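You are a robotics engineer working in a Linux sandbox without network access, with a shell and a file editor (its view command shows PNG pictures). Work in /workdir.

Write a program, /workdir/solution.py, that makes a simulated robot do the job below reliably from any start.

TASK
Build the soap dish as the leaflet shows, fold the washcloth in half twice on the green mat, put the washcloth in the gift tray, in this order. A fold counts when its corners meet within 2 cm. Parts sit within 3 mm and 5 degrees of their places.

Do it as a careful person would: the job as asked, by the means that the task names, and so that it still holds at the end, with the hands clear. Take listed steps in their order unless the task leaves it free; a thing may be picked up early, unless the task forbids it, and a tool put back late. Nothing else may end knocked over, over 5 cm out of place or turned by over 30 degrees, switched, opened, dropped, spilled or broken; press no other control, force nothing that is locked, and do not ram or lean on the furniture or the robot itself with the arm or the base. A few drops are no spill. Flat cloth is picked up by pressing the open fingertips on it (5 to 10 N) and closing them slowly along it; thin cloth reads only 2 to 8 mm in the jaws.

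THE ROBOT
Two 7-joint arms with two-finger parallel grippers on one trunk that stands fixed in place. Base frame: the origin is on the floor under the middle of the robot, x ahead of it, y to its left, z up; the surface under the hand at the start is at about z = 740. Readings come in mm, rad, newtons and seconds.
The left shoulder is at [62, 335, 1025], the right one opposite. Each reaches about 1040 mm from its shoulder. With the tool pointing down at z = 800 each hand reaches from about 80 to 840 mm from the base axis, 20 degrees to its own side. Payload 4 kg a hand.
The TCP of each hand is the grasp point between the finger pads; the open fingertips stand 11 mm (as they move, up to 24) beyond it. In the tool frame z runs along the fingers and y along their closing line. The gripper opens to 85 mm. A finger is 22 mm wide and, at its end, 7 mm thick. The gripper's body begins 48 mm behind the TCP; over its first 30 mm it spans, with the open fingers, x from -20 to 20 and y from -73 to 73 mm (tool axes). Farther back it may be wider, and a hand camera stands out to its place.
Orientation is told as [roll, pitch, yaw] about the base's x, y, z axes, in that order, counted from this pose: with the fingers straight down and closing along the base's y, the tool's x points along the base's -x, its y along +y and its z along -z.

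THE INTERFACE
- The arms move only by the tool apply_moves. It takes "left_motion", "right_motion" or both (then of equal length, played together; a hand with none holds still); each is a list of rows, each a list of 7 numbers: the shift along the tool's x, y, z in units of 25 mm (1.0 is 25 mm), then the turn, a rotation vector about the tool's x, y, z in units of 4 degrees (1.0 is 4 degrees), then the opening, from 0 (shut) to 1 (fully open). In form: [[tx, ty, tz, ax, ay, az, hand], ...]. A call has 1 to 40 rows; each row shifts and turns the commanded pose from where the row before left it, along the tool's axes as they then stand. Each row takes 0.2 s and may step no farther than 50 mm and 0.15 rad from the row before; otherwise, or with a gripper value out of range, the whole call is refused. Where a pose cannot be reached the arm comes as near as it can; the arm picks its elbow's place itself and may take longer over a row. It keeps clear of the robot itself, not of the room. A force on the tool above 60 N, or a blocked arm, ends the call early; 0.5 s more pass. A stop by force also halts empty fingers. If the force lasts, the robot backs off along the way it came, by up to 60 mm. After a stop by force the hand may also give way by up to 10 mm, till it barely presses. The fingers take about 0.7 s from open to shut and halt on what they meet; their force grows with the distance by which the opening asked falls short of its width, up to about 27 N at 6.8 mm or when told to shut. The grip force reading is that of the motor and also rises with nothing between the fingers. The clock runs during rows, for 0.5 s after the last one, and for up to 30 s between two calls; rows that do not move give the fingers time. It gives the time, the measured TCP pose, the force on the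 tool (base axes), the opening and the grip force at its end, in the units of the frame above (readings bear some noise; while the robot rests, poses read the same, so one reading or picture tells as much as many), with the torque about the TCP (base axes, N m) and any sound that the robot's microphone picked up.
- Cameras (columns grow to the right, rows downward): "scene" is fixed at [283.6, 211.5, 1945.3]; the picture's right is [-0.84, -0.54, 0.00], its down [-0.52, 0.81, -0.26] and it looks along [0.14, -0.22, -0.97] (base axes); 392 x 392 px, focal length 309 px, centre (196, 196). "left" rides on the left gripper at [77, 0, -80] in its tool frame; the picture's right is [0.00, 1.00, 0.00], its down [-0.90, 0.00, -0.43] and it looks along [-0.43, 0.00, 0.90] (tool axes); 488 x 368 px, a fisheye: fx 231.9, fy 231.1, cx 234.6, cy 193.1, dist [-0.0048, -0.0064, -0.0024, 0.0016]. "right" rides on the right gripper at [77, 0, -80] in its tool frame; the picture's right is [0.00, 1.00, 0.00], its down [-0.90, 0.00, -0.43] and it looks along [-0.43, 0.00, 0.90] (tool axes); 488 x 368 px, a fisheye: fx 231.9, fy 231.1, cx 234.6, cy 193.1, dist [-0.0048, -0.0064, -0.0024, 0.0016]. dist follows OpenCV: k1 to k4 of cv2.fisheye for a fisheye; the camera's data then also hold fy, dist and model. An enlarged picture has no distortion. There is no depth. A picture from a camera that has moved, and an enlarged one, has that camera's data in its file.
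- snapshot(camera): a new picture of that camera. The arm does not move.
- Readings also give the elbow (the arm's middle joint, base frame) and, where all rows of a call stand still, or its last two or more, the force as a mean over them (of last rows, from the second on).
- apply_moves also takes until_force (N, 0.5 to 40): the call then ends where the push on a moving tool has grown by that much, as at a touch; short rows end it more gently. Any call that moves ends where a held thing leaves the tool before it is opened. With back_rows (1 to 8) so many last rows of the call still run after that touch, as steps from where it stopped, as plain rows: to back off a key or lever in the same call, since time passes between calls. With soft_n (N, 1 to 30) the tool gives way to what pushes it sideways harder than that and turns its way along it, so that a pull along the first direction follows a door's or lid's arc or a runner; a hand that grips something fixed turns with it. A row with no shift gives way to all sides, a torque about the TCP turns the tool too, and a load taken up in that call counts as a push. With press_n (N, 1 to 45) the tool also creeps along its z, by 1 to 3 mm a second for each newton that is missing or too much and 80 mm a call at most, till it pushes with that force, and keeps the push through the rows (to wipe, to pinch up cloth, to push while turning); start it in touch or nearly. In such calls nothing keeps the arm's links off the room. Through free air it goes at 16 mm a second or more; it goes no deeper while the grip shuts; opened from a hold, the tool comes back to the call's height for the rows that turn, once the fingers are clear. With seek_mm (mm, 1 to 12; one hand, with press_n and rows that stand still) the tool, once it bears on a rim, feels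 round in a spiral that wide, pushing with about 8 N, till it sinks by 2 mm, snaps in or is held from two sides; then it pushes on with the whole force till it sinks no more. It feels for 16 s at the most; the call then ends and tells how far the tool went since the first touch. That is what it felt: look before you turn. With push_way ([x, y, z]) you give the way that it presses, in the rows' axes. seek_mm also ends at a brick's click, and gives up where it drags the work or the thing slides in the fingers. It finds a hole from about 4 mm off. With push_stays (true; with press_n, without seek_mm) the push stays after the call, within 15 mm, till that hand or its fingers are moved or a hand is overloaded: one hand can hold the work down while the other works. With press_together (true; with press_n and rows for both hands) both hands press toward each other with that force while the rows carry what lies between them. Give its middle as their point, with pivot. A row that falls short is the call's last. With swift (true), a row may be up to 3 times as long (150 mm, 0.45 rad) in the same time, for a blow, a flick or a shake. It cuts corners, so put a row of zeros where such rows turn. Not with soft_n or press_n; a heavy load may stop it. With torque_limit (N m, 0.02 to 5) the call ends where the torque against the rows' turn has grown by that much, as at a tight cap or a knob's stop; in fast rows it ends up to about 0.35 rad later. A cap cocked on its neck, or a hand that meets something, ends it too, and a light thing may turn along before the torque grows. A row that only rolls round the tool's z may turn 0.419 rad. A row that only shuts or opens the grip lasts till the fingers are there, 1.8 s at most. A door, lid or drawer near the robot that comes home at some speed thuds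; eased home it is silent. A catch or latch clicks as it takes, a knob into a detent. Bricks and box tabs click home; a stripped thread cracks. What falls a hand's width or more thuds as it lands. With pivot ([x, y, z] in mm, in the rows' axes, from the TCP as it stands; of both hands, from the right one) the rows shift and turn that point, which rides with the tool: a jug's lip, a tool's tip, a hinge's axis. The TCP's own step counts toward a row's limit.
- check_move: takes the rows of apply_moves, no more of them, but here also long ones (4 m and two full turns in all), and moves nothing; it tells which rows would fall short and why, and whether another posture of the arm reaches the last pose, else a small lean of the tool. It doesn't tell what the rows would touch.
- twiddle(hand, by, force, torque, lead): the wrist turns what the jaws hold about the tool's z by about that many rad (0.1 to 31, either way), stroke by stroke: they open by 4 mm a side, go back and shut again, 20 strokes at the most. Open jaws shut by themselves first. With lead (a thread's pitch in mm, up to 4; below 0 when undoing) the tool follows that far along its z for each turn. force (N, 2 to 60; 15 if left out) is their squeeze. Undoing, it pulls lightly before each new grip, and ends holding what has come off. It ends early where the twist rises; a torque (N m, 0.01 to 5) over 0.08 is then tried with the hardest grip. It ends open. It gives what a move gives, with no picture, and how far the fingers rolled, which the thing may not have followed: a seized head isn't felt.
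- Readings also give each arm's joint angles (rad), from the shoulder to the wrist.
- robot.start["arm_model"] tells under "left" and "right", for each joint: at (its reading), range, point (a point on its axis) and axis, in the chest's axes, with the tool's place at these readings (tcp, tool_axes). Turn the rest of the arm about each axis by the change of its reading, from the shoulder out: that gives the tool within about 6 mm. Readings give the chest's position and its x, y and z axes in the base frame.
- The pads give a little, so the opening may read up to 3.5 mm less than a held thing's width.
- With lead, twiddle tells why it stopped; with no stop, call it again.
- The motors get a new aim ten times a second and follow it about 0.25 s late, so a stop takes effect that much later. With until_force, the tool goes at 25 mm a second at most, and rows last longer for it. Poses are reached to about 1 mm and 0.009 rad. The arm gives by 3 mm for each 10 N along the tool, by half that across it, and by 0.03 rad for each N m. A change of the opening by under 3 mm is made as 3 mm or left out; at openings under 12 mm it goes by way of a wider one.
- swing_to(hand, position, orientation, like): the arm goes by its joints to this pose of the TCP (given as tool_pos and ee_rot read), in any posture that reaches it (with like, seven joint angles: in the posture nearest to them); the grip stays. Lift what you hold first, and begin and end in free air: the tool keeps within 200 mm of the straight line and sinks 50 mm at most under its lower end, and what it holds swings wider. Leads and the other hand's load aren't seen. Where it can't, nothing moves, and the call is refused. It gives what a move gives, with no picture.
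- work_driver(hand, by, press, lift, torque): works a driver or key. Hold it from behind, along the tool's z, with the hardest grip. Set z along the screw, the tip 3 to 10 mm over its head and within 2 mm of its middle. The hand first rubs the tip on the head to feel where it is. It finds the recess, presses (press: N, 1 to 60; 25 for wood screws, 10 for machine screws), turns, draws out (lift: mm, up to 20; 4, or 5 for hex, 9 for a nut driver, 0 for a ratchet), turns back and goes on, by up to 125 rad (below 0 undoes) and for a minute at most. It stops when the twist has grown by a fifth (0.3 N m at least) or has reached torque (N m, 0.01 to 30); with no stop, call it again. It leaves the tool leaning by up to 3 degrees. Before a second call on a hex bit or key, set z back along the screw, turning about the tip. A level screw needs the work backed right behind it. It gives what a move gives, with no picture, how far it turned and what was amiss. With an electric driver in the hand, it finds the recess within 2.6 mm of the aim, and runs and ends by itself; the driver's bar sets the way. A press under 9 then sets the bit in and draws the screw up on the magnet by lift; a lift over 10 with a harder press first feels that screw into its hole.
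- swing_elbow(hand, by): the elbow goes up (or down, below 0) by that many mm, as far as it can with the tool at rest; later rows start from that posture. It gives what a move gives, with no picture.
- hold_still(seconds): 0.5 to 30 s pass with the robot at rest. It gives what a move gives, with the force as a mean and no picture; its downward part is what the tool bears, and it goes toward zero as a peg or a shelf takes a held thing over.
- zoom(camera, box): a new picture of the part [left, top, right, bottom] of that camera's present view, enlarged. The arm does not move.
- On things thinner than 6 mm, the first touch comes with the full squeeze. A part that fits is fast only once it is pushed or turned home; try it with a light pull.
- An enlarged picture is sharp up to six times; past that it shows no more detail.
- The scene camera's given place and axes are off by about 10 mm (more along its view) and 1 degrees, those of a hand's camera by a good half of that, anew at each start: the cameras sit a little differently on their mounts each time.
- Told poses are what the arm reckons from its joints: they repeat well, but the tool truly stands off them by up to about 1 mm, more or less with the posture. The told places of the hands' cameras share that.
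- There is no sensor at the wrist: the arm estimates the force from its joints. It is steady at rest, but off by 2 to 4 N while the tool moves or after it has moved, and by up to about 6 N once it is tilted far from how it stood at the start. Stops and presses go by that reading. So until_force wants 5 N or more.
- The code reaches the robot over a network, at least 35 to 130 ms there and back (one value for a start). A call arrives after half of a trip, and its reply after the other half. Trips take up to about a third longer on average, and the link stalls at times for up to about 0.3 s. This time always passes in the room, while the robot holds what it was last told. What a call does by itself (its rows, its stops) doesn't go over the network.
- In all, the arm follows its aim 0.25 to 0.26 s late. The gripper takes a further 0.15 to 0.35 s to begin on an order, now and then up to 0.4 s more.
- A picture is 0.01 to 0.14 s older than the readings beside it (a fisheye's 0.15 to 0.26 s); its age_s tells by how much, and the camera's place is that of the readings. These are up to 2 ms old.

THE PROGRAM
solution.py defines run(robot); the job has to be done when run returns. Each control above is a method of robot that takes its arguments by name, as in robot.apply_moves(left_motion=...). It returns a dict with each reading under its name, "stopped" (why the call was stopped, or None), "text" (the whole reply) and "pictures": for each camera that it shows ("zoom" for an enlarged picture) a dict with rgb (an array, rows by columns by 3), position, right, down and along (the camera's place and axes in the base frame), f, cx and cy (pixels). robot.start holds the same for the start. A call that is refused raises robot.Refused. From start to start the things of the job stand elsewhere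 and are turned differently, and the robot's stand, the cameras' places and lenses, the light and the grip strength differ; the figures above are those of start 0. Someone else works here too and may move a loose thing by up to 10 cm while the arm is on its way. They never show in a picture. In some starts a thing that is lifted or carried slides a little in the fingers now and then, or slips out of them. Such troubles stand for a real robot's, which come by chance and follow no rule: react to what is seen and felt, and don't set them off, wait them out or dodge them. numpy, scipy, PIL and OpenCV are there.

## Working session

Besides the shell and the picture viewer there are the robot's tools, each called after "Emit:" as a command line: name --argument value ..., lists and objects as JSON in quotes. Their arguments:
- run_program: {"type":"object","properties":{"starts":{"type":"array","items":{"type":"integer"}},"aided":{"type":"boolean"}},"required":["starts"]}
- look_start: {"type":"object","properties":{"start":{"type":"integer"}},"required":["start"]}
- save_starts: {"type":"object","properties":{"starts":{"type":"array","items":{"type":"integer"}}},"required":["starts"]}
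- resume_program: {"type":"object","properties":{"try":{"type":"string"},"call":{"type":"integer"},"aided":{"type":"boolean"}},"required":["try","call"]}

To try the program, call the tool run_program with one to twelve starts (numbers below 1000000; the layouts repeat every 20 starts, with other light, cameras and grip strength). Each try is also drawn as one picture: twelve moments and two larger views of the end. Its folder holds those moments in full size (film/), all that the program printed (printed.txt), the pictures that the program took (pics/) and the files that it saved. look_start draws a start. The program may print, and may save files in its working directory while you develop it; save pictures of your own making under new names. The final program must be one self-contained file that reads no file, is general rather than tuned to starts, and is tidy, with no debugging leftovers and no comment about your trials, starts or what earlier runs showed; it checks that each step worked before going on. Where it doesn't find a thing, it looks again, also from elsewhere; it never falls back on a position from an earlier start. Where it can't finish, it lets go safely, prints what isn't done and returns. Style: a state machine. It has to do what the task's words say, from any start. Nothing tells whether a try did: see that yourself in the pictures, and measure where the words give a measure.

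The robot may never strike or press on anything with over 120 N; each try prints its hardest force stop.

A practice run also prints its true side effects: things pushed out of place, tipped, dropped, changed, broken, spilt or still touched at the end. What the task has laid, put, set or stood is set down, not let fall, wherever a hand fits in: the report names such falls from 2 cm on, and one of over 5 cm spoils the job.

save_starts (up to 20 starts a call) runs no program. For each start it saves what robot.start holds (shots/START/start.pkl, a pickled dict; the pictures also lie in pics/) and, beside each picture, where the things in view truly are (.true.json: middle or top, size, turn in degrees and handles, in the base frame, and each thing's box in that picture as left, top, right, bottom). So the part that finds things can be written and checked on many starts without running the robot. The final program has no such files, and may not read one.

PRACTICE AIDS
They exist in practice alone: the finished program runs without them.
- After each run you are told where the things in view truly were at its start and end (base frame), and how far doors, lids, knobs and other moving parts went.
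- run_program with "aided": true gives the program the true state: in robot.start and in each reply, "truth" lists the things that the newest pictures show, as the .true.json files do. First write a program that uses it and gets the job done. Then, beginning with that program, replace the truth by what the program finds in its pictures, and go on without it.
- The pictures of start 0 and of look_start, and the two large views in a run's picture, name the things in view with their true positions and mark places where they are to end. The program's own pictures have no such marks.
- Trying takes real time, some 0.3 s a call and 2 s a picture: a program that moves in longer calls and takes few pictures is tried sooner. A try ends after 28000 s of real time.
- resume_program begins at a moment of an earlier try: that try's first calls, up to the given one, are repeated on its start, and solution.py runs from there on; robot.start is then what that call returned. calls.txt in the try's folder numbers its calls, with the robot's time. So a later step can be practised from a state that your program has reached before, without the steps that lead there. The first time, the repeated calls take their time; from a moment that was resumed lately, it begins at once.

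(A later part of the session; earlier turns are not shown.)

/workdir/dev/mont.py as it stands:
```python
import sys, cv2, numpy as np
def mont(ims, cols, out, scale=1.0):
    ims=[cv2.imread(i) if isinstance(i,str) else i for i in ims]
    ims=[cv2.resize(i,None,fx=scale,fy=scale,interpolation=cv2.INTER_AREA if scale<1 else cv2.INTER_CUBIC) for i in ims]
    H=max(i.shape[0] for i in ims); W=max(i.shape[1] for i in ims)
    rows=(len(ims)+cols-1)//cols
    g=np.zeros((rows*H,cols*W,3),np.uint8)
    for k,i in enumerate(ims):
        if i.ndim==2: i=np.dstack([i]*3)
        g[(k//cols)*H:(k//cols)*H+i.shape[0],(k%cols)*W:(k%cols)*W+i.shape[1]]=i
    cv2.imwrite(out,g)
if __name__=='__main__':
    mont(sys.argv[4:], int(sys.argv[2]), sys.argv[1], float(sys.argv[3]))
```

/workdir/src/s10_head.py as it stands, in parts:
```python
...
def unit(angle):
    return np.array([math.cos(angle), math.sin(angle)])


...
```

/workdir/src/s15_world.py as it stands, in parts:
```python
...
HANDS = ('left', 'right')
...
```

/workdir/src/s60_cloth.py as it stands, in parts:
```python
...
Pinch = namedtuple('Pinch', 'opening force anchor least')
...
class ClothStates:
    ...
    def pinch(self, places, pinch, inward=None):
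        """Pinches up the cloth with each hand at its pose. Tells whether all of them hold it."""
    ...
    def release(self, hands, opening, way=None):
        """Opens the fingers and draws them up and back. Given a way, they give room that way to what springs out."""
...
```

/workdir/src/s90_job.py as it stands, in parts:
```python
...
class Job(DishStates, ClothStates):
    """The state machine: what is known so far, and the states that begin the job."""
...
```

```bash
cd /workdir; cat src/s50_outline.py src/s60_cloth.py src/s90_job.py
```

```text
# ---------------------------------------------------------------- the cloth in pictures

CLOTH_SIDE = 266.0
CLOTH_THICK = 4.5
PACE = 2.0                      # between the points of an outline

# A corner's index counts along the outline, inward is the heading of its bisector, and its grade
# tells from 0 to 1 how much it is like one of the cloth's own corners.
Corner = namedtuple('Corner', 'index point inward grade')


def cloth_patch(plan, bare):
    """The patch of cloth in a plan, or None. Glare counts as cloth only where bare says that nothing white lies."""
    pink = is_pink(plan.rgb)
    patches = plan.patches(plan.grown(plan.grown(pink | is_glaring(plan.rgb) & bare, -2), 2))[:5]
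    patch = max(patches, key=lambda patch: (patch & pink).sum(), default=None)
    if patch is None or patch.sum() * plan.grain ** 2 < 2500 or (patch & pink).sum() * plan.grain ** 2 < 500:
        return None
    return ndimage.binary_fill_holes(plan.grown(plan.grown(patch, 2), -2))


class Outline:
    """The rim of the cloth as a plan shows it, running anticlockwise."""

    def __init__(self, plan, patch):
        self.plan, self.patch = plan, patch
        self.middle, self.area = plan.xy[patch].mean(0), patch.sum() * plan.grain ** 2
        cells = max(cv2.findContours(patch.astype(np.uint8), cv2.RETR_EXTERNAL, cv2.CHAIN_APPROX_NONE)[0], key=len)
        rim = ndimage.gaussian_filter1d(plan.xy[cells[:, 0, 1], cells[:, 0, 0]], 1.5, axis=0, mode='wrap')
        rim = rim if cv2.contourArea(rim.astype(np.float32), oriented=True) > 0 else rim[::-1]
        run = np.r_[0, np.cumsum(length(np.diff(rim, axis=0)))]
        self.points = np.column_stack([np.interp(np.arange(0, run[-1], PACE), run, part) for part in rim.T])
        self.corners = self.find_corners()

    def chords(self, span):
        """From each point, the ways to the points that lie this far ahead and behind along the rim."""
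        return [np.roll(self.points, side * round(span / PACE), axis=0) - self.points for side in (-1, 1)]

    def angles(self, span):
        """The inner angle at each point, measured over this span."""
        ahead, behind = (np.arctan2(chord[:, 1], chord[:, 0]) for chord in self.chords(span))
        return (behind - ahead) % (2 * PI)

    def find_corners(self):
        wide, close = self.angles(30), self.angles(8)
        both, ahead = wide + close, self.chords(30)[0]
        tips = np.flatnonzero((both == ndimage.minimum_filter1d(both, 21, mode='wrap')) & (wide < 2.3))
        grades = np.clip((2.5 - close) / 0.6, 0, 1) * np.clip(1.4 - abs(wide - PI / 2) / 0.5, 0.2, 1)
        return [Corner(tip, self.points[tip], heading(ahead[tip]) + wide[tip] / 2, grades[tip]) for tip in tips]

    def between(self, first, second):
        """The rim from one corner on to another."""
        count = (second.index - first.index) % len(self.points)
        return np.roll(self.points, -first.index, axis=0)[:count + 1]

    def edge_grade(self, first, second):
        """How much the rim from one corner on to another is like one of the cloth's own edges."""
        rim = self.between(first, second)
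        size = np.clip(1.5 - abs(len(rim) * PACE - CLOTH_SIDE) / 40, 0, 1)
        straightness = np.clip((length(rim[-1] - rim[0]) / (len(rim) * PACE) - 0.5) / 0.45, 0, 1)
        return size * straightness * math.sqrt(first.grade * second.grade)

    def edges(self):
        """All pairs of corners with their grades as the ends of an edge."""
        return [(self.edge_grade(*pair), *pair) for pair in itertools.permutations(self.corners, 2)]

    def quad(self):
        """The corners, anticlockwise, of four straight lines fitted to the rim; and how far the rim strays from them."""
        middle, yaw, long, wide = tight_box(self.points)
        local, lines, stray = turned(self.points - middle, -yaw), [], 0.0
        sides = np.argmax(np.column_stack([local, -local]) - np.array([long, wide, long, wide]) / 2, axis=1)
        for side in range(4):
            out, along = turned(local[sides == side], -side * PI / 2).T
            if len(out) < 10:
                return None, math.inf
            slope, offset = np.polyfit(along, out, 1)
            stray = max(stray, abs(out - offset - slope * along).max())
            lines.append([*turned([1, -slope], side * PI / 2), offset])
        pairs = np.stack([lines, np.roll(lines, -1, axis=0)], 1)
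        return middle + turned(np.linalg.solve(pairs[..., :2], pairs[..., 2:])[..., 0], yaw), stray

    def agrees(self, view, centre):
        """Whether a later view shows the rim near a centre where it was."""
        near = length(self.points - centre[:2]) < 90
        inward = turned(np.subtract(*self.chords(8))[near], PI / 2)
        inward *= 11 / length(inward)[:, None]
        probes = np.stack([self.points[near] + inward, self.points[near] - inward])
        probes = np.dstack([probes, np.full(probes.shape[:2], MAT + 8)])
        shown = (view.shows(probes) & ~view.behind_fingers(probes.reshape(-1, 3)).reshape(2, -1)).all(0)
        colours = view.colours(view.project(probes))
        inside, beyond = (is_pink(colours) | is_glaring(colours))[0, shown], is_pink(colours)[1, shown]
        print('    agrees', shown.sum(), (inside & ~beyond).mean().round(2))  #DEV
        return shown.sum() > 5 and (inside & ~beyond).mean() > 0.6

# ---------------------------------------------------------------- the washcloth

# A pinch shuts from opening while it presses with force; with anchor 1 its inner finger stays put.
# Fingers that end less than least apart have missed.
Pinch = namedtuple('Pinch', 'opening force anchor least')
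CORNER_PINCH = Pinch(41, 7, 0, 2.5)
FOLD_PINCH = {1: Pinch(40, 7, 0, 2.5), 2: Pinch(55, 9, 0, 8)}
PACK_PINCH = Pinch(55, 8, 1, 12)
CORNER_INSET = np.array([33.0, 17.0])    # from the edge that is taken, and from the side
FREE_FALL = 50.0


def tip_pose(tip, z, yaw, pitch=0.0, roll=0.0, width=0.0):
    """The pose that puts the fingertips at this point and height."""
    place = pose(*tip[:2], z, yaw, pitch, roll)
    place[:3] -= tip_depth(width) * tool_axes(place)[:, 2]
    return place


def reaching(hand, tip, z, yaw, lean=(0.0, 0.0)):
    """The pose with the shut fingertips at this point and height that leans one way, and on as far as reach needs."""
    options = []
    for extra in sorted(np.arange(-12, 13) * 0.05, key=abs):
        ahead, aside = turned(lean + extra * unit(bearing(hand, tip)), -yaw)
        options.append(tip_pose(tip, z, yaw, -ahead, aside))
    return min(options, key=lambda option: shortfall(hand, option))


def touching(hand, tip, z, yaw, width, pitch=0.0):
    """The pose with both open fingertips at this height, pitched as far as reach needs."""
    options = [tip_pose(tip, z, yaw, pitch + extra, 0, width) for extra in sorted(np.arange(-9, 10) * 0.05, key=abs)]
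    return min(options, key=lambda option: shortfall(hand, raised(option, 30)))


class ClothStates:
    """The states that open, fold and pack the washcloth. Each returns the next state."""

    def plan_work(self):
        """Chooses the middle of a square of the mat that is clear of the dish and the tray."""
        taken = max(placed(shape.points, place)[:, 1].max() for shape, place in ((FRAME, self.frame), (TRAY, self.tray)))
        self.work = np.array([max(self.edge + 18, 350) + CLOTH_SIDE / 2, max(taken + CLOTH_SIDE / 2 + 45, 30)])
        self.spot = self.work + [0, 150]
        print('    work', self.work)  #DEV
        return self.find_cloth

    def view_cloth(self, hand, spot):
        """The cloth's outline as seen from over a spot, or None; and whether that shows all of it."""
        arms, other = self.arms, HANDS[hand == 'left']
        place = within_reach(hand, lookout([max(spot[0] - 30, 350), spot[1]], 345, PI))
        arms.move({hand: [place], other: [PARKED[other]]}, width=FULL_WIDTH, rest=2)
        view = arms.look(hand, [*spot, MAT], 290)
        plan = Plan(view, spot, 300, MAT + CLOTH_THICK * 2 ** self.folds)
        patch = cloth_patch(plan, ~self.over_tray(plan.xy, 20) & (plan.xy[..., 0] > self.edge - 5))
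        if patch is None:
            return None, False
        outline = Outline(plan, patch)
        hidden = view.behind_fingers(np.column_stack([outline.points, np.full(len(outline.points), MAT)]))
        return outline, plan.seen[plan.grown(patch, 3)].all() and not hidden.any()

    def see_cloth(self):
        """Gets the cloth's whole outline, looking first where it was last and then all over the mat."""
        spots = [self.spot] + [self.work + offset for offset in ([0, 250], [0, 0], [0, -300], [200, 200], [200, -200])]
        for spot in spots:
            for _ in range(3):
                outline, whole = self.view_cloth('left' if spot[1] > -60 else 'right', spot)
                if outline is None:
                    break
                spot = outline.middle
                if whole:
                    self.cloth, self.spot = outline, spot
                    return outline
        raise Trouble('the washcloth was not found')

    def find_cloth(self):
        """Looks at the cloth and goes on with what it needs."""
        cloth = self.see_cloth()
        corners, stray = cloth.quad()
        sides = length(corners - np.roll(corners, 1, axis=0)) if corners is not None else np.zeros(4)
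        print('    cloth', self.folds, cloth.middle.round(), 'area %.3f' % (cloth.area / CLOTH_SIDE ** 2), sides.round(), round(stray, 1))  #DEV
        self.report()  #DEV
        if self.folds == 0 and sides.min() > CLOTH_SIDE - 9 and stray < 9 or self.folds == 1:
            return self.fold
        if self.folds == 2:
            return self.pack
        return self.open_out

    def slide(self, turn, pivot, goal):
        """Turns the cloth about a pivot and brings that to a goal, by pressing the open fingers on its middle."""
        arms, start = self.arms, self.cloth.middle
        end = goal + turned(start - pivot, turn)
        hand = 'left' if start[1] > -60 else 'right'
        yaw = wrist_yaw(hand, start, turn / 2) - turn / 2
        first = touching(hand, start, MAT, yaw, 68)
        arms.travel(hand, raised(first, 70), width=68, rest=1)
        arms.go(hand, first, step=5, until_force=6)
        last = touching(hand, end, MAT, yaw + turn, 68)
        arms.go(hand, raised(last, arms.place(hand)[2] - first[2]), step=15, press_n=5)
        arms.go(hand, raised(last, 90))
        self.spot = end
        return self.find_cloth

    def pinch(self, places, pinch, inward=None):
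        """Pinches up the cloth with each hand at its pose. Tells whether all of them hold it."""
        arms = self.arms
        arms.move({hand: [raised(place, 110), raised(place, 55)] for hand, place in places.items()},
                  width=pinch.opening, rest=2)
        print('    hover', [arms.reading[hand + '_contact_force'] for hand in places])  #DEV
        if not all(self.cloth.agrees(arms.look(hand, raised(place, -20), 110), place) for hand, place in places.items()):
            return False
        arms.move({hand: [raised(place, 12)] for hand, place in places.items()}, step=15)
        for hand, place in places.items():
            arms.go(hand, raised(place, -12), step=5, until_force=6)
        print('    touch', [((arms.place(hand) - places[hand])[2].round(1), arms.reading[hand + '_contact_force']) for hand in places])  #DEV
        paths = {}
        for hand in places:
            sweep = pose(*(pinch.anchor * (pinch.opening - 5) / 2 * unit(inward[hand])), 0) if pinch.anchor else 0
            shares = np.r_[np.linspace(0, 1, round(pinch.opening / 5) + 1)[1:], 1, 1]
            paths[hand] = [(arms.place(hand) + share * sweep, (1 - share) * pinch.opening) for share in shares]
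        arms.play(paths, press_n=pinch.force)
        print('    pinch', [((arms.place(hand) - places[hand])[2].round(1), arms.reading[hand + '_contact_force'][2], arms.width(hand)) for hand in places])  #DEV
        arms.move({hand: [raised(arms.place(hand), 25)] for hand in places}, step=8)
        print('    lifted', [arms.width(hand) for hand in places])  #DEV
        return all(arms.width(hand) > pinch.least for hand in places)

    def release(self, hands, opening, way=None):
        """Opens the fingers and draws them up and back. Given a way, they give room that way to what springs out."""
        arms = self.arms
        shift = pose(0, 0, 0) if way is None else pose(*opening / 2 * unit(way), 0)
        shares = np.r_[np.linspace(0.2, 1, 7), 1, 1]
        arms.play({hand: [(arms.place(hand) + share * shift, share * opening) for share in shares] for hand in hands})
        back = {hand: pose(*-40 * unit(bearing(hand, arms.place(hand))), 110) for hand in hands}
        arms.move({hand: [raised(arms.place(hand), 30), arms.place(hand) + back[hand]] for hand in hands}, step=30)
        return self.find_cloth

    def lay(self, holds, goal, way, hang, height, lean=0.0, squeeze=1.0):
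        """Lifts the cloth till it hangs free, and trails it along the mat till the fingertips are this high over
        the goal. holds gives each hand's place to the left of the middle and its yaw; hang is the length that hangs.
        """
        arms, ahead, across = self.arms, unit(way), unit(way + PI / 2)
        start = np.mean([arms.place(hand)[:2] for hand in holds], axis=0)
        back = goal - ahead * (hang + 80)
        route = [(start + 0.3 * (back - start), 0.45 * hang, squeeze), (start + 0.7 * (back - start), hang + 25, 1),
                 (back, hang + 25, 1), (back + ahead * 90, hang - 20, 1), (goal - ahead * 30, max(height, 35), 1), (goal, height, 1)]
        routes = {hand: [reaching(hand, point + across * aside * share, MAT + z, yaw, -across * np.sign(aside) * lean)
                         for point, z, share in route] for hand, (aside, yaw) in holds.items()}
        arms.move({hand: poses[:3] for hand, poses in routes.items()}, step=25)
        print('    hanging', [arms.width(hand) for hand in holds])  #DEV
        self.film()  #DEV
        arms.move({hand: poses[3:] for hand, poses in routes.items()}, step=20)
        print('    laid', [arms.width(hand) for hand in holds])  #DEV
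        self.film()  #DEV
        self.spot = goal - ahead * hang / 2

    def choose_edge(self):
        return max(self.cloth.edges(), key=lambda edge: edge[0] * (3 + abs(math.sin(heading(edge[2].point - edge[1].point)))))

    def open_out(self):
        """Takes the cloth by the corners of its near or far edge, lets it hang and lays it out."""
        grade, first, second = self.choose_edge()
        facing, middle = heading(second.point - first.point) - PI / 2, (first.point + second.point) / 2
        way = 0.0 if math.cos(facing) > -0.3 else PI
        turn = wrap(way - facing)
        depth = ((middle - self.cloth.points) @ unit(facing)).max()
        goal = self.work + unit(way) * min(depth, CLOTH_SIDE) / 2
        places, holds = {}, {}
        for side, corner in ((-1, first), (1, second)):
            hand = 'left' if side * math.cos(way) > 0 else 'right'
            outward = corner.inward + side * 0.75 * PI
            tip = corner.point - turned(CORNER_INSET * [1, side], outward)
            yaw = wrist_yaw(hand, tip, outward + PI / 2 + wrap(way - outward) / 2) - wrap(way - outward) / 2
            places[hand] = touching(hand, tip, MAT + CLOTH_THICK, yaw, CORNER_PINCH.opening)
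            holds[hand] = side * (CLOTH_SIDE / 2 - CORNER_INSET[1] - 4), yaw + wrap(way - outward)
        print('    edge %.2f' % grade, round(way), round(turn, 2), (goal - middle).round())  #DEV
        if abs(turn) > 0.8 or length(goal - middle) > 130 or any(shortfall(*item) for item in places.items()):
            return self.slide(turn, middle, goal)
        if self.pinch(places, CORNER_PINCH):
            hang = CLOTH_SIDE - CORNER_INSET[0] - CORNER_PINCH.opening / 2
            self.lay(holds, self.work + unit(way) * (hang - CLOTH_SIDE / 2 - 15), way, hang + 10, FREE_FALL, squeeze=0.9)
        return self.release(HANDS, 70, way)

    def fold(self):
        """Pinches the cloth on its middle line, so that its halves hang together, and lays it down."""
        corners, _ = self.cloth.quad()
        ends = (corners + np.roll(corners, 1, axis=0)) / 2
        lines = [ends[2] - ends[0], ends[3] - ends[1]]
        line = min(lines, key=length) if self.folds else max(lines, key=lambda line: abs(line[0]))
        line = line * np.sign(line @ [1, 1])
        across, middle, pinch = heading(line), corners.mean(0), FOLD_PINCH[self.folds + 1]
        aside, lean = length(line) / 2 - 22, 0.35 * self.folds
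        yaws = {'left': PI, 'right': 0 if self.folds else PI}
        places = {hand: touching(hand, middle + SIDE[hand] * aside * unit(across), MAT + CLOTH_THICK * 2 ** self.folds + 11 * lean,
                                 across + yaws[hand], pinch.opening, -lean) for hand in HANDS}
        if self.pinch(places, pinch):
            line = PI / 2 * self.folds
            way = 0.0 if self.folds else PI / 2
            sign = 1 if self.folds else -1
            goal = self.work + unit(way) * 45
            self.lay({hand: (sign * SIDE[hand] * aside, line + yaws[hand]) for hand in HANDS}, goal, way, 113, 10 + 10 * self.folds, lean)
            self.folds += 1
        return self.release(HANDS, pinch.opening)

    def pack(self):
        return None

# ---------------------------------------------------------------- the job

STEPS = {'dish': 'build the soap dish', 'folds': 'fold the washcloth twice', 'tray': 'put the washcloth in the tray'}


class Job(DishStates, ClothStates):
    """The state machine: what is known so far, and the states that begin the job."""

    def __init__(self, robot):
        self.arms = Arms(robot)
        self.done = set()
        self.visits = {}
        self.frame = self.tray = self.edge = self.holding = self.held = self.held_by = self.lump = None
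        self.empty, self.just_set, self.misses = list(POCKETS), False, 0
        self.parts, self.stock, self.ghosts, self.failed_grips = [], [], [], []
        self.work = self.spot = self.cloth = None
        self.folds = 0

    def get_ready(self):
        for hand in HANDS:
            self.arms.swing(hand, READY[hand])
        return self.calibrate

    def calibrate(self):
        """Learns each hand camera's mount and colour cast from three views of the mat."""
        arms, views = self.arms, {hand: [] for hand in HANDS}
        ahead = 500 + 60 * self.visits['calibrate'] - 40
        spots = {'left': (ahead, 190), 'right': (ahead, -240)}
        for twist, height in ((-1.4, 240), (0, 330), (1.4, 240)):
            arms.move({hand: [lookout(spots[hand], height, PI + twist * SIDE[hand])] for hand in HANDS},
                      width=FULL_WIDTH, rest=2)
            for hand in HANDS:
                views[hand].append(arms.look(hand, [*spots[hand], MAT], 0.9 * height))
        mounts = {hand: fit_mount(views[hand]) for hand in HANDS}
        if any(mount is None for mount in mounts.values()):
            return self.calibrate
        arms.mount, arms.gains = mounts, {hand: fit_gains(views[hand]) for hand in HANDS}
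        arms.move({'left': [PARKED['left']], 'right': [READY['right']]})
        return self.survey

    def survey(self):
        self.tray = self.locate(TRAY, None)
        self.frame = self.locate(FRAME, self.tray - pose(150, 0, 0))
        self.edge = near_edge(self.arms.look('right', self.frame, 250))
        print('    edge', self.edge)  #DEV
        return self.inspect_dish

    def run(self):
        state = self.get_ready
        try:
            while state:
                name = state.__name__
                print(name, self.arms.reading['t'])  #DEV
                self.visits[name] = self.visits.get(name, 0) + 1
                if self.visits[name] > 40:
                    raise Trouble('too many tries at ' + name.replace('_', ' '))
                state = state()
        except Trouble as trouble:
            print('Stopped:', trouble)
        for step, words in STEPS.items():
            print('Done:' if step in self.done else 'NOT done:', words)


def run(robot):
    Job(robot).run()
```

```bash
cd /workdir; cat dev/hook.py dev/c1.py dev/c2.py dev/c3.py dev/e4.py dev/build.sh dev/cl.sh dev/cm.sh
```

```text
import builtins
_log=open('log.txt','w')
def print(*a,**k):
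    builtins.print(*a,**k,file=_log,flush=True)
    if str(a[0]).startswith(('Stopped','NOT','RESULT')): builtins.print(*a,**k)
np.set_printoptions(precision=2,suppress=True,linewidth=200)
import pickle
_meta=[]
_look=Arms.look
def _wrapped(self,hand,*a,**k):
    v=_look(self,hand,*a,**k)
    _meta.append(dict(hand=hand,mount=self.mount[hand].copy(),gains=self.gains[hand].copy(),tool=v.tool,width=v.width,truth=self.truth,t=self.reading['t']))
    pickle.dump(_meta,open('meta.pkl','wb')); print('      [view %d]'%(len(_meta)-1))
    return v
Arms.look=_wrapped

def _dish_result(job):
    T=[]
    for h,c in (('right',job.frame),):
        job.arms.travel('right',lookout(c,250,PI),rest=1); job.arms.look('right',c,200); T=job.arms.truth or []
    fr=[t for t in T if 'frame' in t['name']]
    if not fr: return
    f=pose(*fr[0]['centre'][:2],MAT,math.radians(fr[0]['yaw'])); o=[]
    for t in T:
        if t['name']=='wooden slat' or 'soap bar' in t['name']:
            l=(np.array(t['centre'])-f[:3])@axes_of(f); o.append((round(l[0]),round(l[1]),round(l[2]),t['tilt'],round(wrap(t['yaw']-fr[0]['yaw'],90))))
    print('RESULT',[x for x in sorted(o) if not (abs(x[1])<=1 and x[2]==19 and x[3]==0)],len(o),{k[:9]:v for k,v in job.visits.items() if v>1})

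def _truth(job):
    for t in job.arms.truth or []:
        if t['name']=='washcloth': return t
def _spread(C): return length(C[:,None]-C[None]).max()
def _report(self):
    t=_truth(self); o=self.cloth; n=self.nrep=getattr(self,'nrep',-1)+1
    im=np.ascontiguousarray(o.plan.rgb[::-1,::-1,::-1].clip(0,255).astype(np.uint8)); N=len(im)-1
    px=lambda p: tuple(N-int(v) for v in ((p[:2]-o.plan.origin)/o.plan.grain)[::-1])
    s=''
    if t:
        C=np.array(t['own_corners'])
        for k in C: cv2.circle(im,px(k),2,(0,255,255),-1)
        D=length(C[:,None]-C[None]); pairs=min(((0,1,2,3),(0,3,1,2)),key=lambda p:D[p[0],p[1]]+D[p[2],p[3]])
        if self.folds==1: s=' '.join(str((C[a]-C[b]).round().astype(int)) for a,b in (pairs[:2],pairs[2:]))
        if self.folds>=2: s='spread %.0f/%.0f '%(_spread(C),_spread(C[:,:2]))+str((C-[*C[:,:2].mean(0),MAT]).round().astype(int).tolist())
        if self.folds==0: s='sides '+str([round(D[i,(i+1)%4]) for i in range(4)])
        print('    TRUE open',t['lies_open'],s)
    x,y=px(o.middle); x=min(max(x,180),N-180); y=min(max(y,180),N-180)
    im=im[y-180:y+180,x-180:x+180].copy(); cv2.putText(im,s[:44].replace(' ',',').replace(',,',','),(2,14),0,0.5,(0,255,255))
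    cv2.imwrite('c%d.png'%n,im)
def _film(self): _snap(self.arms)
Job.report=_report; Job.film=_film

_frames=[]
def _snap(arms,hands=HANDS):
    for h in hands:
        p=arms.place(h); tip=p[:3]+tool_axes(p)[:,2]*28
        v=_look(arms,h,tip,55); _frames.append((h,cv2.resize(v.rgb[...,::-1].clip(0,255).astype(np.uint8),(200,200),interpolation=cv2.INTER_AREA)))
    rows=[[f for k,f in _frames if k==h] for h in HANDS]; n=max(map(len,rows))
    cv2.imwrite('snap.png',np.vstack([np.hstack(r+[np.zeros((200,200,3),np.uint8)]*(n-len(r))) for r in rows]))
def _resume(robot,src,cls=None):
    j=(cls or Job)(robot); meta=pickle.load(open('/workdir/runs/'+src+'/meta.pkl','rb'))
    for m in meta: j.arms.mount[m['hand']]=m['mount']; j.arms.gains[m['hand']]=m['gains']
    T={t['name']:t for m in meta[::-1] for t in m['truth'] or [] if 'centre' in t}
    for k,n in (('frame','soap dish frame'),('tray','gift tray')): setattr(j,k,pose(*T[n]['centre'][:2],MAT,math.radians(T[n]['yaw'])))
    j.edge=[t for m in meta for t in m['truth'] or [] if t['name']=='green mat'][0]['top'][0]-363
    for h in HANDS:
        if j.arms.width(h)<30: j.arms.asked[h]=0
    j.plan_work(); j.spot=j.work; print('plan_work'); return j
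class Test(Job):
    def inspect_dish(self): return self.plan_work
    def find_cloth(self):
        if self.visits['find_cloth']>6: return None
        return Job.find_cloth(self)
def run(robot):
    j=Test(robot); j.run()
def run(robot):
    j=_resume(robot,'019_start0'); a=j.arms; _snap(a)
    P=lambda h,x,z: pose(x,a.place(h)[1],MAT+24+z,a.place(h)[5])
    x0=a.place('left')[0]; xe=j.work[0]+80
    a.move({h:[P(h,x0+30,215),P(h,xe-30,60),P(h,xe,35)] for h in HANDS},step=20); _snap(a)
    a.move({'left':[P('left',xe,25)],'right':[P('right',xe-14,5)]},step=5); _snap(a)
    for w in (15,30,50,70):
        a.move({'left':[P('left',xe+w/2,25)],'right':[P('right',xe-14+w/2,5)]},width=w,step=5,rest=2); _snap(a)
    j.release(HANDS,70); j.find_cloth()
TR=[(33,41,50),(25,36,50),(25,36,35),(18,36,35),(25,36,65),(18,36,50)]
class Test(Job):
    n=0
    def inspect_dish(self): return self.plan_work
    def find_cloth(self):
        if self.visits['find_cloth']>9: return None
        Job.find_cloth(self)
        return self.open_out if self.n<6 else None
    def choose_edge(self):
        global CORNER_PINCH,FREE_FALL
        t=TR[(self.n+int(abs(self.tray[0]))//7)%6]; CORNER_INSET[0]=t[0]; CORNER_PINCH=Pinch(t[1],7,0,2.5); FREE_FALL=t[2]; print('    VAR',t)
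        if self.n==0: return Job.choose_edge(self)
        s=-1 if self.n%2 else 1
        return max(self.cloth.edges(),key=lambda e:(e[0]+0.1)*(1.05+s*math.sin(heading(e[2].point-e[1].point))))
    def lay(self,*a,**k):
        self.n+=1; Job.lay(self,*a,**k)
def run(robot):
    j=Test(robot); j.run()
def run(robot):
    j=Job(robot); j.run()
    if not j.holding: _dish_result(j)
#!/bin/bash
# build.sh [extra files...] : dev build; build.sh final : stripped
cd /workdir
if [ "$1" == final ]; then cat src/s*.py | grep -v '#DEV' | cat -s > /tmp/f.py; python3 dev/tidy.py /tmp/f.py > solution.py; else cat src/s*.py "$@" > solution.py; fi
python3 -m py_compile solution.py
#!/bin/bash
# cl.sh RUN START [range]: compact cloth log
sed -n '/^plan_work/,$p' runs/$1_start$2/log.txt | grep -vE "${EX:-zzzz}" | grep -v '\[view\|^NOT\|^Done' | sed 's/np.float64(\([-0-9.]*\))/\1/g; s/hand out of reach, approached as far as the arm can//' | tr -s ' ' | tr -d ',' | cut -c1-130| tr '\n' '|' | sed 's/|\(find_cloth\)/\n\1/g; s/find_cloth/F/g' | sed -n "${3:-1,\$}p"; echo
#!/bin/bash
# cm.sh RUN scale N [first] : rows = starts, columns = c<first>.. 
R=$1; S=$2; N=$3; F=""
for d in $(ls -d runs/${R}_start* | sort -V); do for i in $(seq ${4:-0} $((${4:-0}+N-1))); do [ -f $d/c$i.png ] && F="$F $d/c$i.png" || F="$F dev/blank.png"; done; done
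python3 dev/mont.py v/a.png ${COLS:-$N} $S $F
```

```bash
cd /workdir; python3 - <<'E'
import re
p='src/s60_cloth.py'; s=open(p).read()
s=s.replace("CORNER_PINCH = Pinch(41, 7, 0, 2.5)","CORNER_PINCH = Pinch(36, 7, 0, 2.5)")
s=s.replace("2: Pinch(55, 9, 0, 8)}","2: Pinch(50, 9, 0, 6.8)}")
s=s.replace("np.array([33.0, 17.0])","np.array([19.0, 17.0])").replace("FREE_FALL = 50.0","FREE_FALL = 42.0")
s=s.replace("goal = self.work + unit(way) * 45","goal = self.work + ([45, 20] if self.folds else [0, 70])")
s=s.replace("""        return self.release(HANDS, pinch.opening)

""","""            return self.release(HANDS, pinch.opening, way)
        return self.release(HANDS, pinch.opening)

""")
open(p,'w').write(s)
E
cat > dev/c1.py <<'E'
class Test(Job):
    def inspect_dish(self): return self.plan_work
    def find_cloth(self):
        if self.visits['find_cloth']>8: return None
        return Job.find_cloth(self)
def run(robot):
    j=Test(robot); j.run()
E
dev/build.sh dev/hook.py dev/c1.py; nproc
```

```text
2
```

Emit:
run_program --starts '[0,1,2,4,5,10]' --aided true

```text
start 0: the program ran to its end; ended at 146 s after 82 calls; force stops 0; side effects: none; picture: runs/024_start0/film.png
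truly, at the start (base frame, mm): soap dish frame middle [432.0, -258.0, 748.0], turned -102.0 degrees; wooden slat middle [583.0, -214.0, 754.0], turned -177.0 degrees; wooden slat middle [585.0, -252.0, 754.0], turned -177.0 degrees; wooden slat middle [587.0, -290.0, 754.0], turned -177.0 degrees; wooden slat middle [589.0, -328.0, 754.0], turned -177.0 degrees; wooden slat middle [591.0, -366.0, 754.0], turned -177.0 degrees; wooden slat middle [592.0, -404.0, 754.0], turned -177.0 degrees; violet soap bar middle [681.0, -305.0, 757.0], turned -87.0 degrees; washcloth middle [547.0, 248.0, 758.0], its own corners [[599.0, 202.0, 743.0], [500.0, 245.0, 743.0], [451.0, 346.0, 752.0], [683.0, 275.0, 745.0]], 44% lying open; green mat top [734.0, -80.0, 740.0], turned 90.0 degrees; gift tray top [634.0, -307.0, 745.0], turned -87.0 degrees; gift tray middle [634.0, -307.0, 752.0], turned -87.0 degrees; wing nut middle [661.0, -650.0, 758.0], turned -180.0 degrees
truly, at the end (base frame, mm): soap dish frame middle [432.0, -258.0, 748.0], turned -102.0 degrees; wooden slat middle [583.0, -214.0, 754.0], turned -177.0 degrees; wooden slat middle [585.0, -252.0, 754.0], turned -177.0 degrees; wooden slat middle [587.0, -290.0, 754.0], turned -177.0 degrees; wooden slat middle [589.0, -328.0, 754.0], turned -177.0 degrees; wooden slat middle [591.0, -366.0, 754.0], turned -177.0 degrees; wooden slat middle [592.0, -404.0, 754.0], turned -177.0 degrees; violet soap bar middle [681.0, -305.0, 757.0], turned -87.0 degrees; washcloth middle [525.0, 48.0, 752.0], its own corners [[453.0, -15.0, 755.0], [453.0, -9.0, 749.0], [455.0, -3.0, 743.0], [492.0, -22.0, 743.0]], 28% lying open; green mat top [734.0, -80.0, 740.0], turned 90.0 degrees; gift tray top [634.0, -307.0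, 745.0], turned -87.0 degrees; gift tray middle [634.0, -307.0, 752.0], turned -87.0 degrees
NOT done: build the soap dish
NOT done: fold the washcloth twice
NOT done: put the washcloth in the tray

start 1: the program ran to its end; ended at 157 s after 82 calls; force stops 0; side effects: none; picture: runs/024_start1/film.png
truly, at the start (base frame, mm): soap dish frame middle [333.0, -227.0, 748.0], turned -94.0 degrees; wooden slat middle [530.0, -197.0, 754.0], turned 168.0 degrees; wooden slat middle [522.0, -235.0, 754.0], turned 168.0 degrees; wooden slat middle [515.0, -272.0, 754.0], turned 168.0 degrees; wooden slat middle [507.0, -309.0, 754.0], turned 168.0 degrees; wooden slat middle [500.0, -346.0, 754.0], turned 168.0 degrees; wooden slat middle [492.0, -384.0, 754.0], turned 168.0 degrees; violet soap bar middle [602.0, -309.0, 757.0], turned -102.0 degrees; washcloth middle [467.0, 223.0, 758.0], its own corners [[523.0, 183.0, 743.0], [420.0, 212.0, 743.0], [359.0, 307.0, 748.0], [596.0, 271.0, 744.0]], 44% lying open; green mat top [634.0, -80.0, 740.0], turned 90.0 degrees; gift tray top [556.0, -300.0, 745.0], turned -102.0 degrees; gift tray middle [556.0, -300.0, 752.0], turned -102.0 degrees; leaflet middle [845.0, -6.0, 873.0], turned -86.0 degrees; wing nut middle [561.0, -650.0, 758.0], turned -180.0 degrees; short wall middle [709.0, -650.0, 773.0], turned -180.0 degrees
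truly, at the end (base frame, mm): soap dish frame middle [333.0, -227.0, 748.0], turned -94.0 degrees; wooden slat middle [530.0, -197.0, 754.0], turned 168.0 degrees; wooden slat middle [522.0, -235.0, 754.0], turned 168.0 degrees; wooden slat middle [515.0, -272.0, 754.0], turned 168.0 degrees; wooden slat middle [507.0, -309.0, 754.0], turned 168.0 degrees; wooden slat middle [500.0, -346.0, 754.0], turned 168.0 degrees; wooden slat middle [492.0, -384.0, 754.0], turned 168.0 degrees; violet soap bar middle [602.0, -309.0, 757.0], turned -102.0 degrees; washcloth middle [487.0, 52.0, 752.0], its own corners [[433.0, -22.0, 758.0], [417.0, -6.0, 755.0], [418.0, -3.0, 743.0], [447.0, -16.0, 743.0]], 28% lying open; green mat top [634.0, -80.0, 740.0], turned 90.0 degrees; gift tray top [556.0, -300.0, 745.0], turned -102.0 degrees; gift tray middle [556.0, -300.0, 752.0], turned -102.0 degrees; wing nut middle [561.0, -650.0, 758.0], turned -180.0 degrees
NOT done: build the soap dish
NOT done: fold the washcloth twice
NOT done: put the washcloth in the tray

start 2: the program ran to its end; ended at 145 s after 82 calls; force stops 0; side effects: none; picture: runs/024_start2/film.png
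truly, at the start (base frame, mm): soap dish frame middle [411.0, -317.0, 748.0], turned -86.0 degrees; wooden slat middle [729.0, -369.0, 754.0], turned 88.0 degrees; wooden slat middle [691.0, -368.0, 754.0], turned 88.0 degrees; wooden slat middle [653.0, -366.0, 754.0], turned 88.0 degrees; wooden slat middle [615.0, -365.0, 754.0], turned 88.0 degrees; wooden slat middle [577.0, -364.0, 754.0], turned 88.0 degrees; wooden slat middle [539.0, -363.0, 754.0], turned 88.0 degrees; violet soap bar middle [631.0, -459.0, 757.0], turned 178.0 degrees; washcloth middle [625.0, 111.0, 760.0], its own corners [[663.0, 51.0, 743.0], [581.0, 118.0, 743.0], [564.0, 231.0, 749.0], [749.0, 118.0, 745.0]], 41% lying open; green mat top [734.0, -180.0, 740.0], turned 90.0 degrees; gift tray top [632.0, -412.0, 745.0], turned 178.0 degrees; gift tray middle [632.0, -412.0, 752.0], turned 178.0 degrees; wing nut middle [661.0, -750.0, 758.0], turned -180.0 degrees
truly, at the end (base frame, mm): soap dish frame middle [411.0, -317.0, 748.0], turned -86.0 degrees; wooden slat middle [729.0, -369.0, 754.0], turned 88.0 degrees; wooden slat middle [691.0, -368.0, 754.0], turned 88.0 degrees; wooden slat middle [653.0, -366.0, 754.0], turned 88.0 degrees; wooden slat middle [615.0, -365.0, 754.0], turned 88.0 degrees; wooden slat middle [577.0, -364.0, 754.0], turned 88.0 degrees; wooden slat middle [539.0, -363.0, 754.0], turned 88.0 degrees; violet soap bar middle [631.0, -459.0, 757.0], turned 178.0 degrees; washcloth middle [524.0, 48.0, 752.0], its own corners [[455.0, -16.0, 755.0], [454.0, -10.0, 749.0], [456.0, -8.0, 743.0], [494.0, -23.0, 743.0]], 28% lying open; green mat top [734.0, -180.0, 740.0], turned 90.0 degrees; gift tray top [632.0, -412.0, 745.0], turned 178.0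 degrees; gift tray middle [632.0, -412.0, 752.0], turned 178.0 degrees
NOT done: build the soap dish
NOT done: fold the washcloth twice
NOT done: put the washcloth in the tray

start 4: the program ran to its end; ended at 146 s after 82 calls; force stops 0; side effects: none; picture: runs/024_start4/film.png
truly, at the start (base frame, mm): soap dish frame middle [507.0, -84.0, 748.0], turned -89.0 degrees; wooden slat middle [628.0, -110.0, 754.0], turned -180.0 degrees; wooden slat middle [628.0, -148.0, 754.0], turned -180.0 degrees; wooden slat middle [628.0, -186.0, 754.0], turned -180.0 degrees; wooden slat middle [628.0, -224.0, 754.0], turned -180.0 degrees; wooden slat middle [628.0, -262.0, 754.0], turned -180.0 degrees; wooden slat middle [628.0, -300.0, 754.0], turned -180.0 degrees; violet soap bar middle [721.0, -205.0, 757.0], turned -90.0 degrees; washcloth middle [626.0, 342.0, 759.0], its own corners [[645.0, 274.0, 743.0], [563.0, 369.0, 744.0], [589.0, 466.0, 743.0], [735.0, 295.0, 744.0]], 37% lying open; green mat top [784.0, 20.0, 740.0], turned 90.0 degrees; gift tray top [674.0, -205.0, 745.0], turned -90.0 degrees; gift tray middle [674.0, -205.0, 752.0], turned -90.0 degrees
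truly, at the end (base frame, mm): soap dish frame middle [507.0, -84.0, 748.0], turned -89.0 degrees; wooden slat middle [628.0, -110.0, 754.0], turned -180.0 degrees; wooden slat middle [628.0, -148.0, 754.0], turned -180.0 degrees; wooden slat middle [628.0, -186.0, 754.0], turned -180.0 degrees; wooden slat middle [628.0, -224.0, 754.0], turned -180.0 degrees; wooden slat middle [628.0, -262.0, 754.0], turned -180.0 degrees; wooden slat middle [628.0, -300.0, 754.0], turned -180.0 degrees; violet soap bar middle [721.0, -205.0, 757.0], turned -90.0 degrees; washcloth middle [581.0, 191.0, 752.0], its own corners [[524.0, 116.0, 757.0], [506.0, 135.0, 748.0], [510.0, 142.0, 743.0], [548.0, 124.0, 743.0]], 29% lying open; green mat top [784.0, 20.0, 740.0], turned 90.0 degrees; gift tray top [674.0, -205.0, 745.0], turned -90.0 degrees
NOT done: build the soap dish
NOT done: fold the washcloth twice
NOT done: put the washcloth in the tray

start 5: the program ran to its end; ended at 153 s after 82 calls; force stops 0; side effects: none; picture: runs/024_start5/film.png
truly, at the start (base frame, mm): soap dish frame middle [434.0, -139.0, 748.0], turned -86.0 degrees; wooden slat middle [681.0, -356.0, 754.0], turned -11.0 degrees; wooden slat middle [688.0, -318.0, 754.0], turned -11.0 degrees; wooden slat middle [695.0, -281.0, 754.0], turned -11.0 degrees; wooden slat middle [702.0, -243.0, 754.0], turned -11.0 degrees; wooden slat middle [709.0, -206.0, 754.0], turned -11.0 degrees; wooden slat middle [716.0, -169.0, 754.0], turned -11.0 degrees; violet soap bar middle [607.0, -245.0, 757.0], turned 79.0 degrees; washcloth middle [510.0, 292.0, 759.0], its own corners [[559.0, 237.0, 743.0], [463.0, 286.0, 743.0], [425.0, 389.0, 750.0], [633.0, 325.0, 745.0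]], 43% lying open; green mat top [734.0, -30.0, 740.0], turned 90.0 degrees; gift tray top [654.0, -254.0, 745.0], turned 79.0 degrees; gift tray middle [654.0, -254.0, 752.0], turned 79.0 degrees
truly, at the end (base frame, mm): soap dish frame middle [434.0, -139.0, 748.0], turned -86.0 degrees; wooden slat middle [681.0, -356.0, 754.0], turned -11.0 degrees; wooden slat middle [688.0, -318.0, 754.0], turned -11.0 degrees; wooden slat middle [695.0, -281.0, 754.0], turned -11.0 degrees; wooden slat middle [702.0, -243.0, 754.0], turned -11.0 degrees; wooden slat middle [709.0, -206.0, 754.0], turned -11.0 degrees; wooden slat middle [716.0, -169.0, 754.0], turned -11.0 degrees; violet soap bar middle [607.0, -245.0, 757.0], turned 79.0 degrees; washcloth middle [525.0, 136.0, 753.0], its own corners [[454.0, 73.0, 755.0], [455.0, 78.0, 749.0], [457.0, 81.0, 743.0], [499.0, 63.0, 743.0]], 28% lying open; green mat top [734.0, -30.0, 740.0], turned 90.0 degrees; gift tray top [654.0, -254.0, 745.0], turned 79.0 degrees; gift tray middle [654.0, -254.0, 752.0], turned 79.0 degrees
NOT done: build the soap dish
NOT done: fold the washcloth twice
NOT done: put the washcloth in the tray

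start 10: the program ran to its end; ended at 176 s after 94 calls; force stops 0; side effects: none; picture: runs/024_start10/film.png
truly, at the start (base frame, mm): soap dish frame middle [537.0, -375.0, 748.0], turned -96.0 degrees; wooden slat middle [673.0, -272.0, 754.0], turned -175.0 degrees; wooden slat middle [676.0, -309.0, 754.0], turned -175.0 degrees; wooden slat middle [680.0, -347.0, 754.0], turned -175.0 degrees; wooden slat middle [683.0, -385.0, 754.0], turned -175.0 degrees; wooden slat middle [686.0, -423.0, 754.0], turned -175.0 degrees; wooden slat middle [689.0, -461.0, 754.0], turned -175.0 degrees; violet soap bar middle [774.0, -358.0, 757.0], turned -85.0 degrees; washcloth middle [702.0, 209.0, 760.0], its own corners [[723.0, 136.0, 743.0], [650.0, 234.0, 743.0], [668.0, 335.0, 743.0], [809.0, 149.0, 744.0]], 40% lying open; green mat top [834.0, -130.0, 740.0], turned 90.0 degrees; gift tray top [727.0, -362.0, 745.0], turned -85.0 degrees; gift tray middle [727.0, -362.0, 752.0], turned -85.0 degrees
truly, at the end (base frame, mm): soap dish frame middle [537.0, -375.0, 748.0], turned -96.0 degrees; wooden slat middle [673.0, -272.0, 754.0], turned -175.0 degrees; wooden slat middle [676.0, -309.0, 754.0], turned -175.0 degrees; wooden slat middle [680.0, -347.0, 754.0], turned -175.0 degrees; wooden slat middle [683.0, -385.0, 754.0], turned -175.0 degrees; wooden slat middle [686.0, -423.0, 754.0], turned -175.0 degrees; wooden slat middle [689.0, -461.0, 754.0], turned -175.0 degrees; violet soap bar middle [774.0, -358.0, 757.0], turned -85.0 degrees; washcloth middle [642.0, 52.0, 752.0], its own corners [[582.0, -20.0, 755.0], [571.0, -6.0, 751.0], [573.0, -3.0, 743.0], [609.0, -16.0, 743.0]], 28% lying open; green mat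 top [834.0, -130.0, 740.0], turned 90.0 degrees; gift tray top [727.0, -362.0, 745.0], turned -85.0 degrees
NOT done: build the soap dish
NOT done: fold the washcloth twice
NOT done: put the washcloth in the tray
```

```bash
cd /workdir; for s in 0 1 4; do EX='hover|agrees' dev/cl.sh 024 $s; done; dev/cm.sh 024 0.7 5
```

```text
plan_work 35.3| work [522.65 30. ]
F 35.3| cloth 0 [558. 270.] area 0.429 [174. 181. 133. 214.] 27.7| TRUE open 0.44 sides [108 113 243 111]|open_out 38.6| edge 0.74 0 -1.27 [ 24. -283.]
F 49.4| cloth 0 [549. 59.] area 0.560 [193. 213. 140. 264.] 20.6| TRUE open 0.54 sides [129 138 265 119]|open_out 52.6| edge 1.00 0 -0.16 [ -5. -42.]| touch [(-0.1 [1.2 -0.5 1.5]) (-0.2 [0.0 1.5 1.9])]| pinch [(0.2 7.5 4.3) (0.1 7.6 4.3)]| lifted [4.3 4.3]| hanging [4.3 4.3]| laid [4.3 4.3]
F 80.1| cloth 0 [519. 24.] area 1.027 [270. 270. 266. 269.] 5.1| TRUE open 0.99 sides [265 266 263 261]|fold 83.9| touch [(0.7 [0.5 1.1 -0.2]) (-0.3 [-0.1 -0.3 3.5])]| pinch [(1.1 6.8 4.3) (0.8 7.2 4.3)]| lifted [4.3 4.3]| hanging [4.3 4.3]| laid [4.3 4.3]
F 109.3| cloth 1 [522. 50.] area 0.527 [138. 272. 137. 266.] 4.0| TRUE open 0.52 [-3 -8 8] [ 6 23 0]|fold 112.8| touch [(2.9 [2.1 -1.2 0.4]) (-3.6 [-1.1 -1.5 3.7])]| pinch [(-1.2 9.5 11.2) (-0.7 9.5 8.9)]| lifted [7.6 7.9]| hanging [7.6 7.9]| laid [7.6 7.9]
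F 142.5| cloth 2 [524. 49.] area 0.283 [137. 146. 138. 141.] 3.8| TRUE open 0.28 spread 42/42 [[-10 -3 15] [-10 3 9] [-8 9 3] [29 -10 3]]|pack 146.3|
plan_work 37.5| work [483. 35.02]
F 37.5| cloth 0 [472. 245.] area 0.438 [179. 149. 147. 234.] 42.3| TRUE open 0.44 sides [107 113 240 114]|open_out 40.8| edge 0.78 0 -1.41 [ 76. -255.]
F 51.5| cloth 0 [496. 58.] area 0.566 [194. 216. 144. 261.] 18.1| TRUE open 0.56 sides [138 139 262 92]|open_out 54.9| edge 1.00 0 -0.32 [ 10. -43.]| touch [(0.3 [0.1 0.5 1.6]) (-0.2 [-0.4 1.5 3.3])]| pinch [(1.5 7.0 6.5) (0.6 7.2 4.4)]| lifted [4.4 4.4]| hanging [4.4 4.4]| laid [4.4 4.4]
F 88.9| cloth 0 [482. 24.] area 1.007 [264. 267. 266. 267.] 4.3| TRUE open 1.0 sides [265 264 262 267]|fold 92.7| touch [(0.5 [1.1 -1.1 3.2]) (0.1 [-0.2 -2.0 4.5])]| pinch [(1.0 7.8 4.4) (1.3 7.5 4.4)]| lifted [4.4 4.4]| hanging [4.4 4.4]| laid [4.4 4.4]
F 121.1| cloth 1 [482. 54.] area 0.517 [134. 270. 137. 264.] 3.6| TRUE open 0.51 [-1 -7 6] [ 0 5 -8]|fold 124.7| touch [(-2.7 [0.0 -2.0 4.1]) (-2.7 [-1.2 -0.9 3.9])]| pinch [(-0.4 10.2 8.8) (-1.1 10.4 9.6)]| lifted [8.3 9.1]| hanging [8.3 9.1]| laid [8.3 8.8]
F 152.8| cloth 2 [487. 51.] area 0.274 [135. 140. 136. 143.] 11.2| TRUE open 0.28 spread 34/32 [[4 -10 18] [-12 6 15] [-11 9 3] [18 -4 3]]|pack 156.6|
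plan_work 36.4| work [575.27 174.42]
F 36.4| cloth 0 [640. 352.] area 0.371 [229. 81. 136. 255.] 48.5| TRUE open 0.37 sides [125 100 225 92]|open_out 39.7| edge 0.70 0 -0.71 [ -23. -205.]
F 49.4| cloth 0 [611. 183.] area 0.443 [198. 164. 137. 223.] 28.5| TRUE open 0.43 sides [143 128 244 86]|open_out 51.8| edge 0.71 0 0.01 [ -5. -15.]| touch [(0.2 [0.4 0.3 0.8]) (-0.3 [-0.1 0.0 4.0])]| pinch [(1.1 7.1 6.4) (0.3 7.1 4.4)]| lifted [6.0 4.4]| hanging [6.0 4.0]| laid [6.0 4.0]
F 83.8| cloth 0 [573. 164.] area 1.016 [266. 269. 267. 265.] 3.3| TRUE open 1.0 sides [267 266 263 264]|fold 87.7| touch [(0.4 [-1.0 -1.0 1.8]) (0.1 [0.2 -1.4 4.1])]| pinch [(0.9 6.8 4.4) (1.4 6.4 4.0)]| lifted [4.4 4.0]| hanging [4.4 4.0]| laid [4.4 4.0]
F 112.8| cloth 1 [575. 193.] area 0.524 [137. 273. 136. 266.] 2.4| TRUE open 0.54 [-3 -8 10] [ 2 9 -8]|fold 117.2| touch [(-2.9 [-0.7 -1.0 1.1]) (-3.0 [-0.4 -0.3 1.8])]| pinch [(-1.4 10.4 9.6) (-0.6 10.6 8.8)]| lifted [8.1 8.1]| hanging [8.1 8.1]| laid [8.1 8.1]
F 142.1| cloth 2 [579. 188.] area 0.280 [136. 143. 135. 145.] 12.2| TRUE open 0.29 spread 44/43 [[2 -13 17] [-16 6 8] [-12 13 3] [26 -5 3]]|pack 146.1|
```

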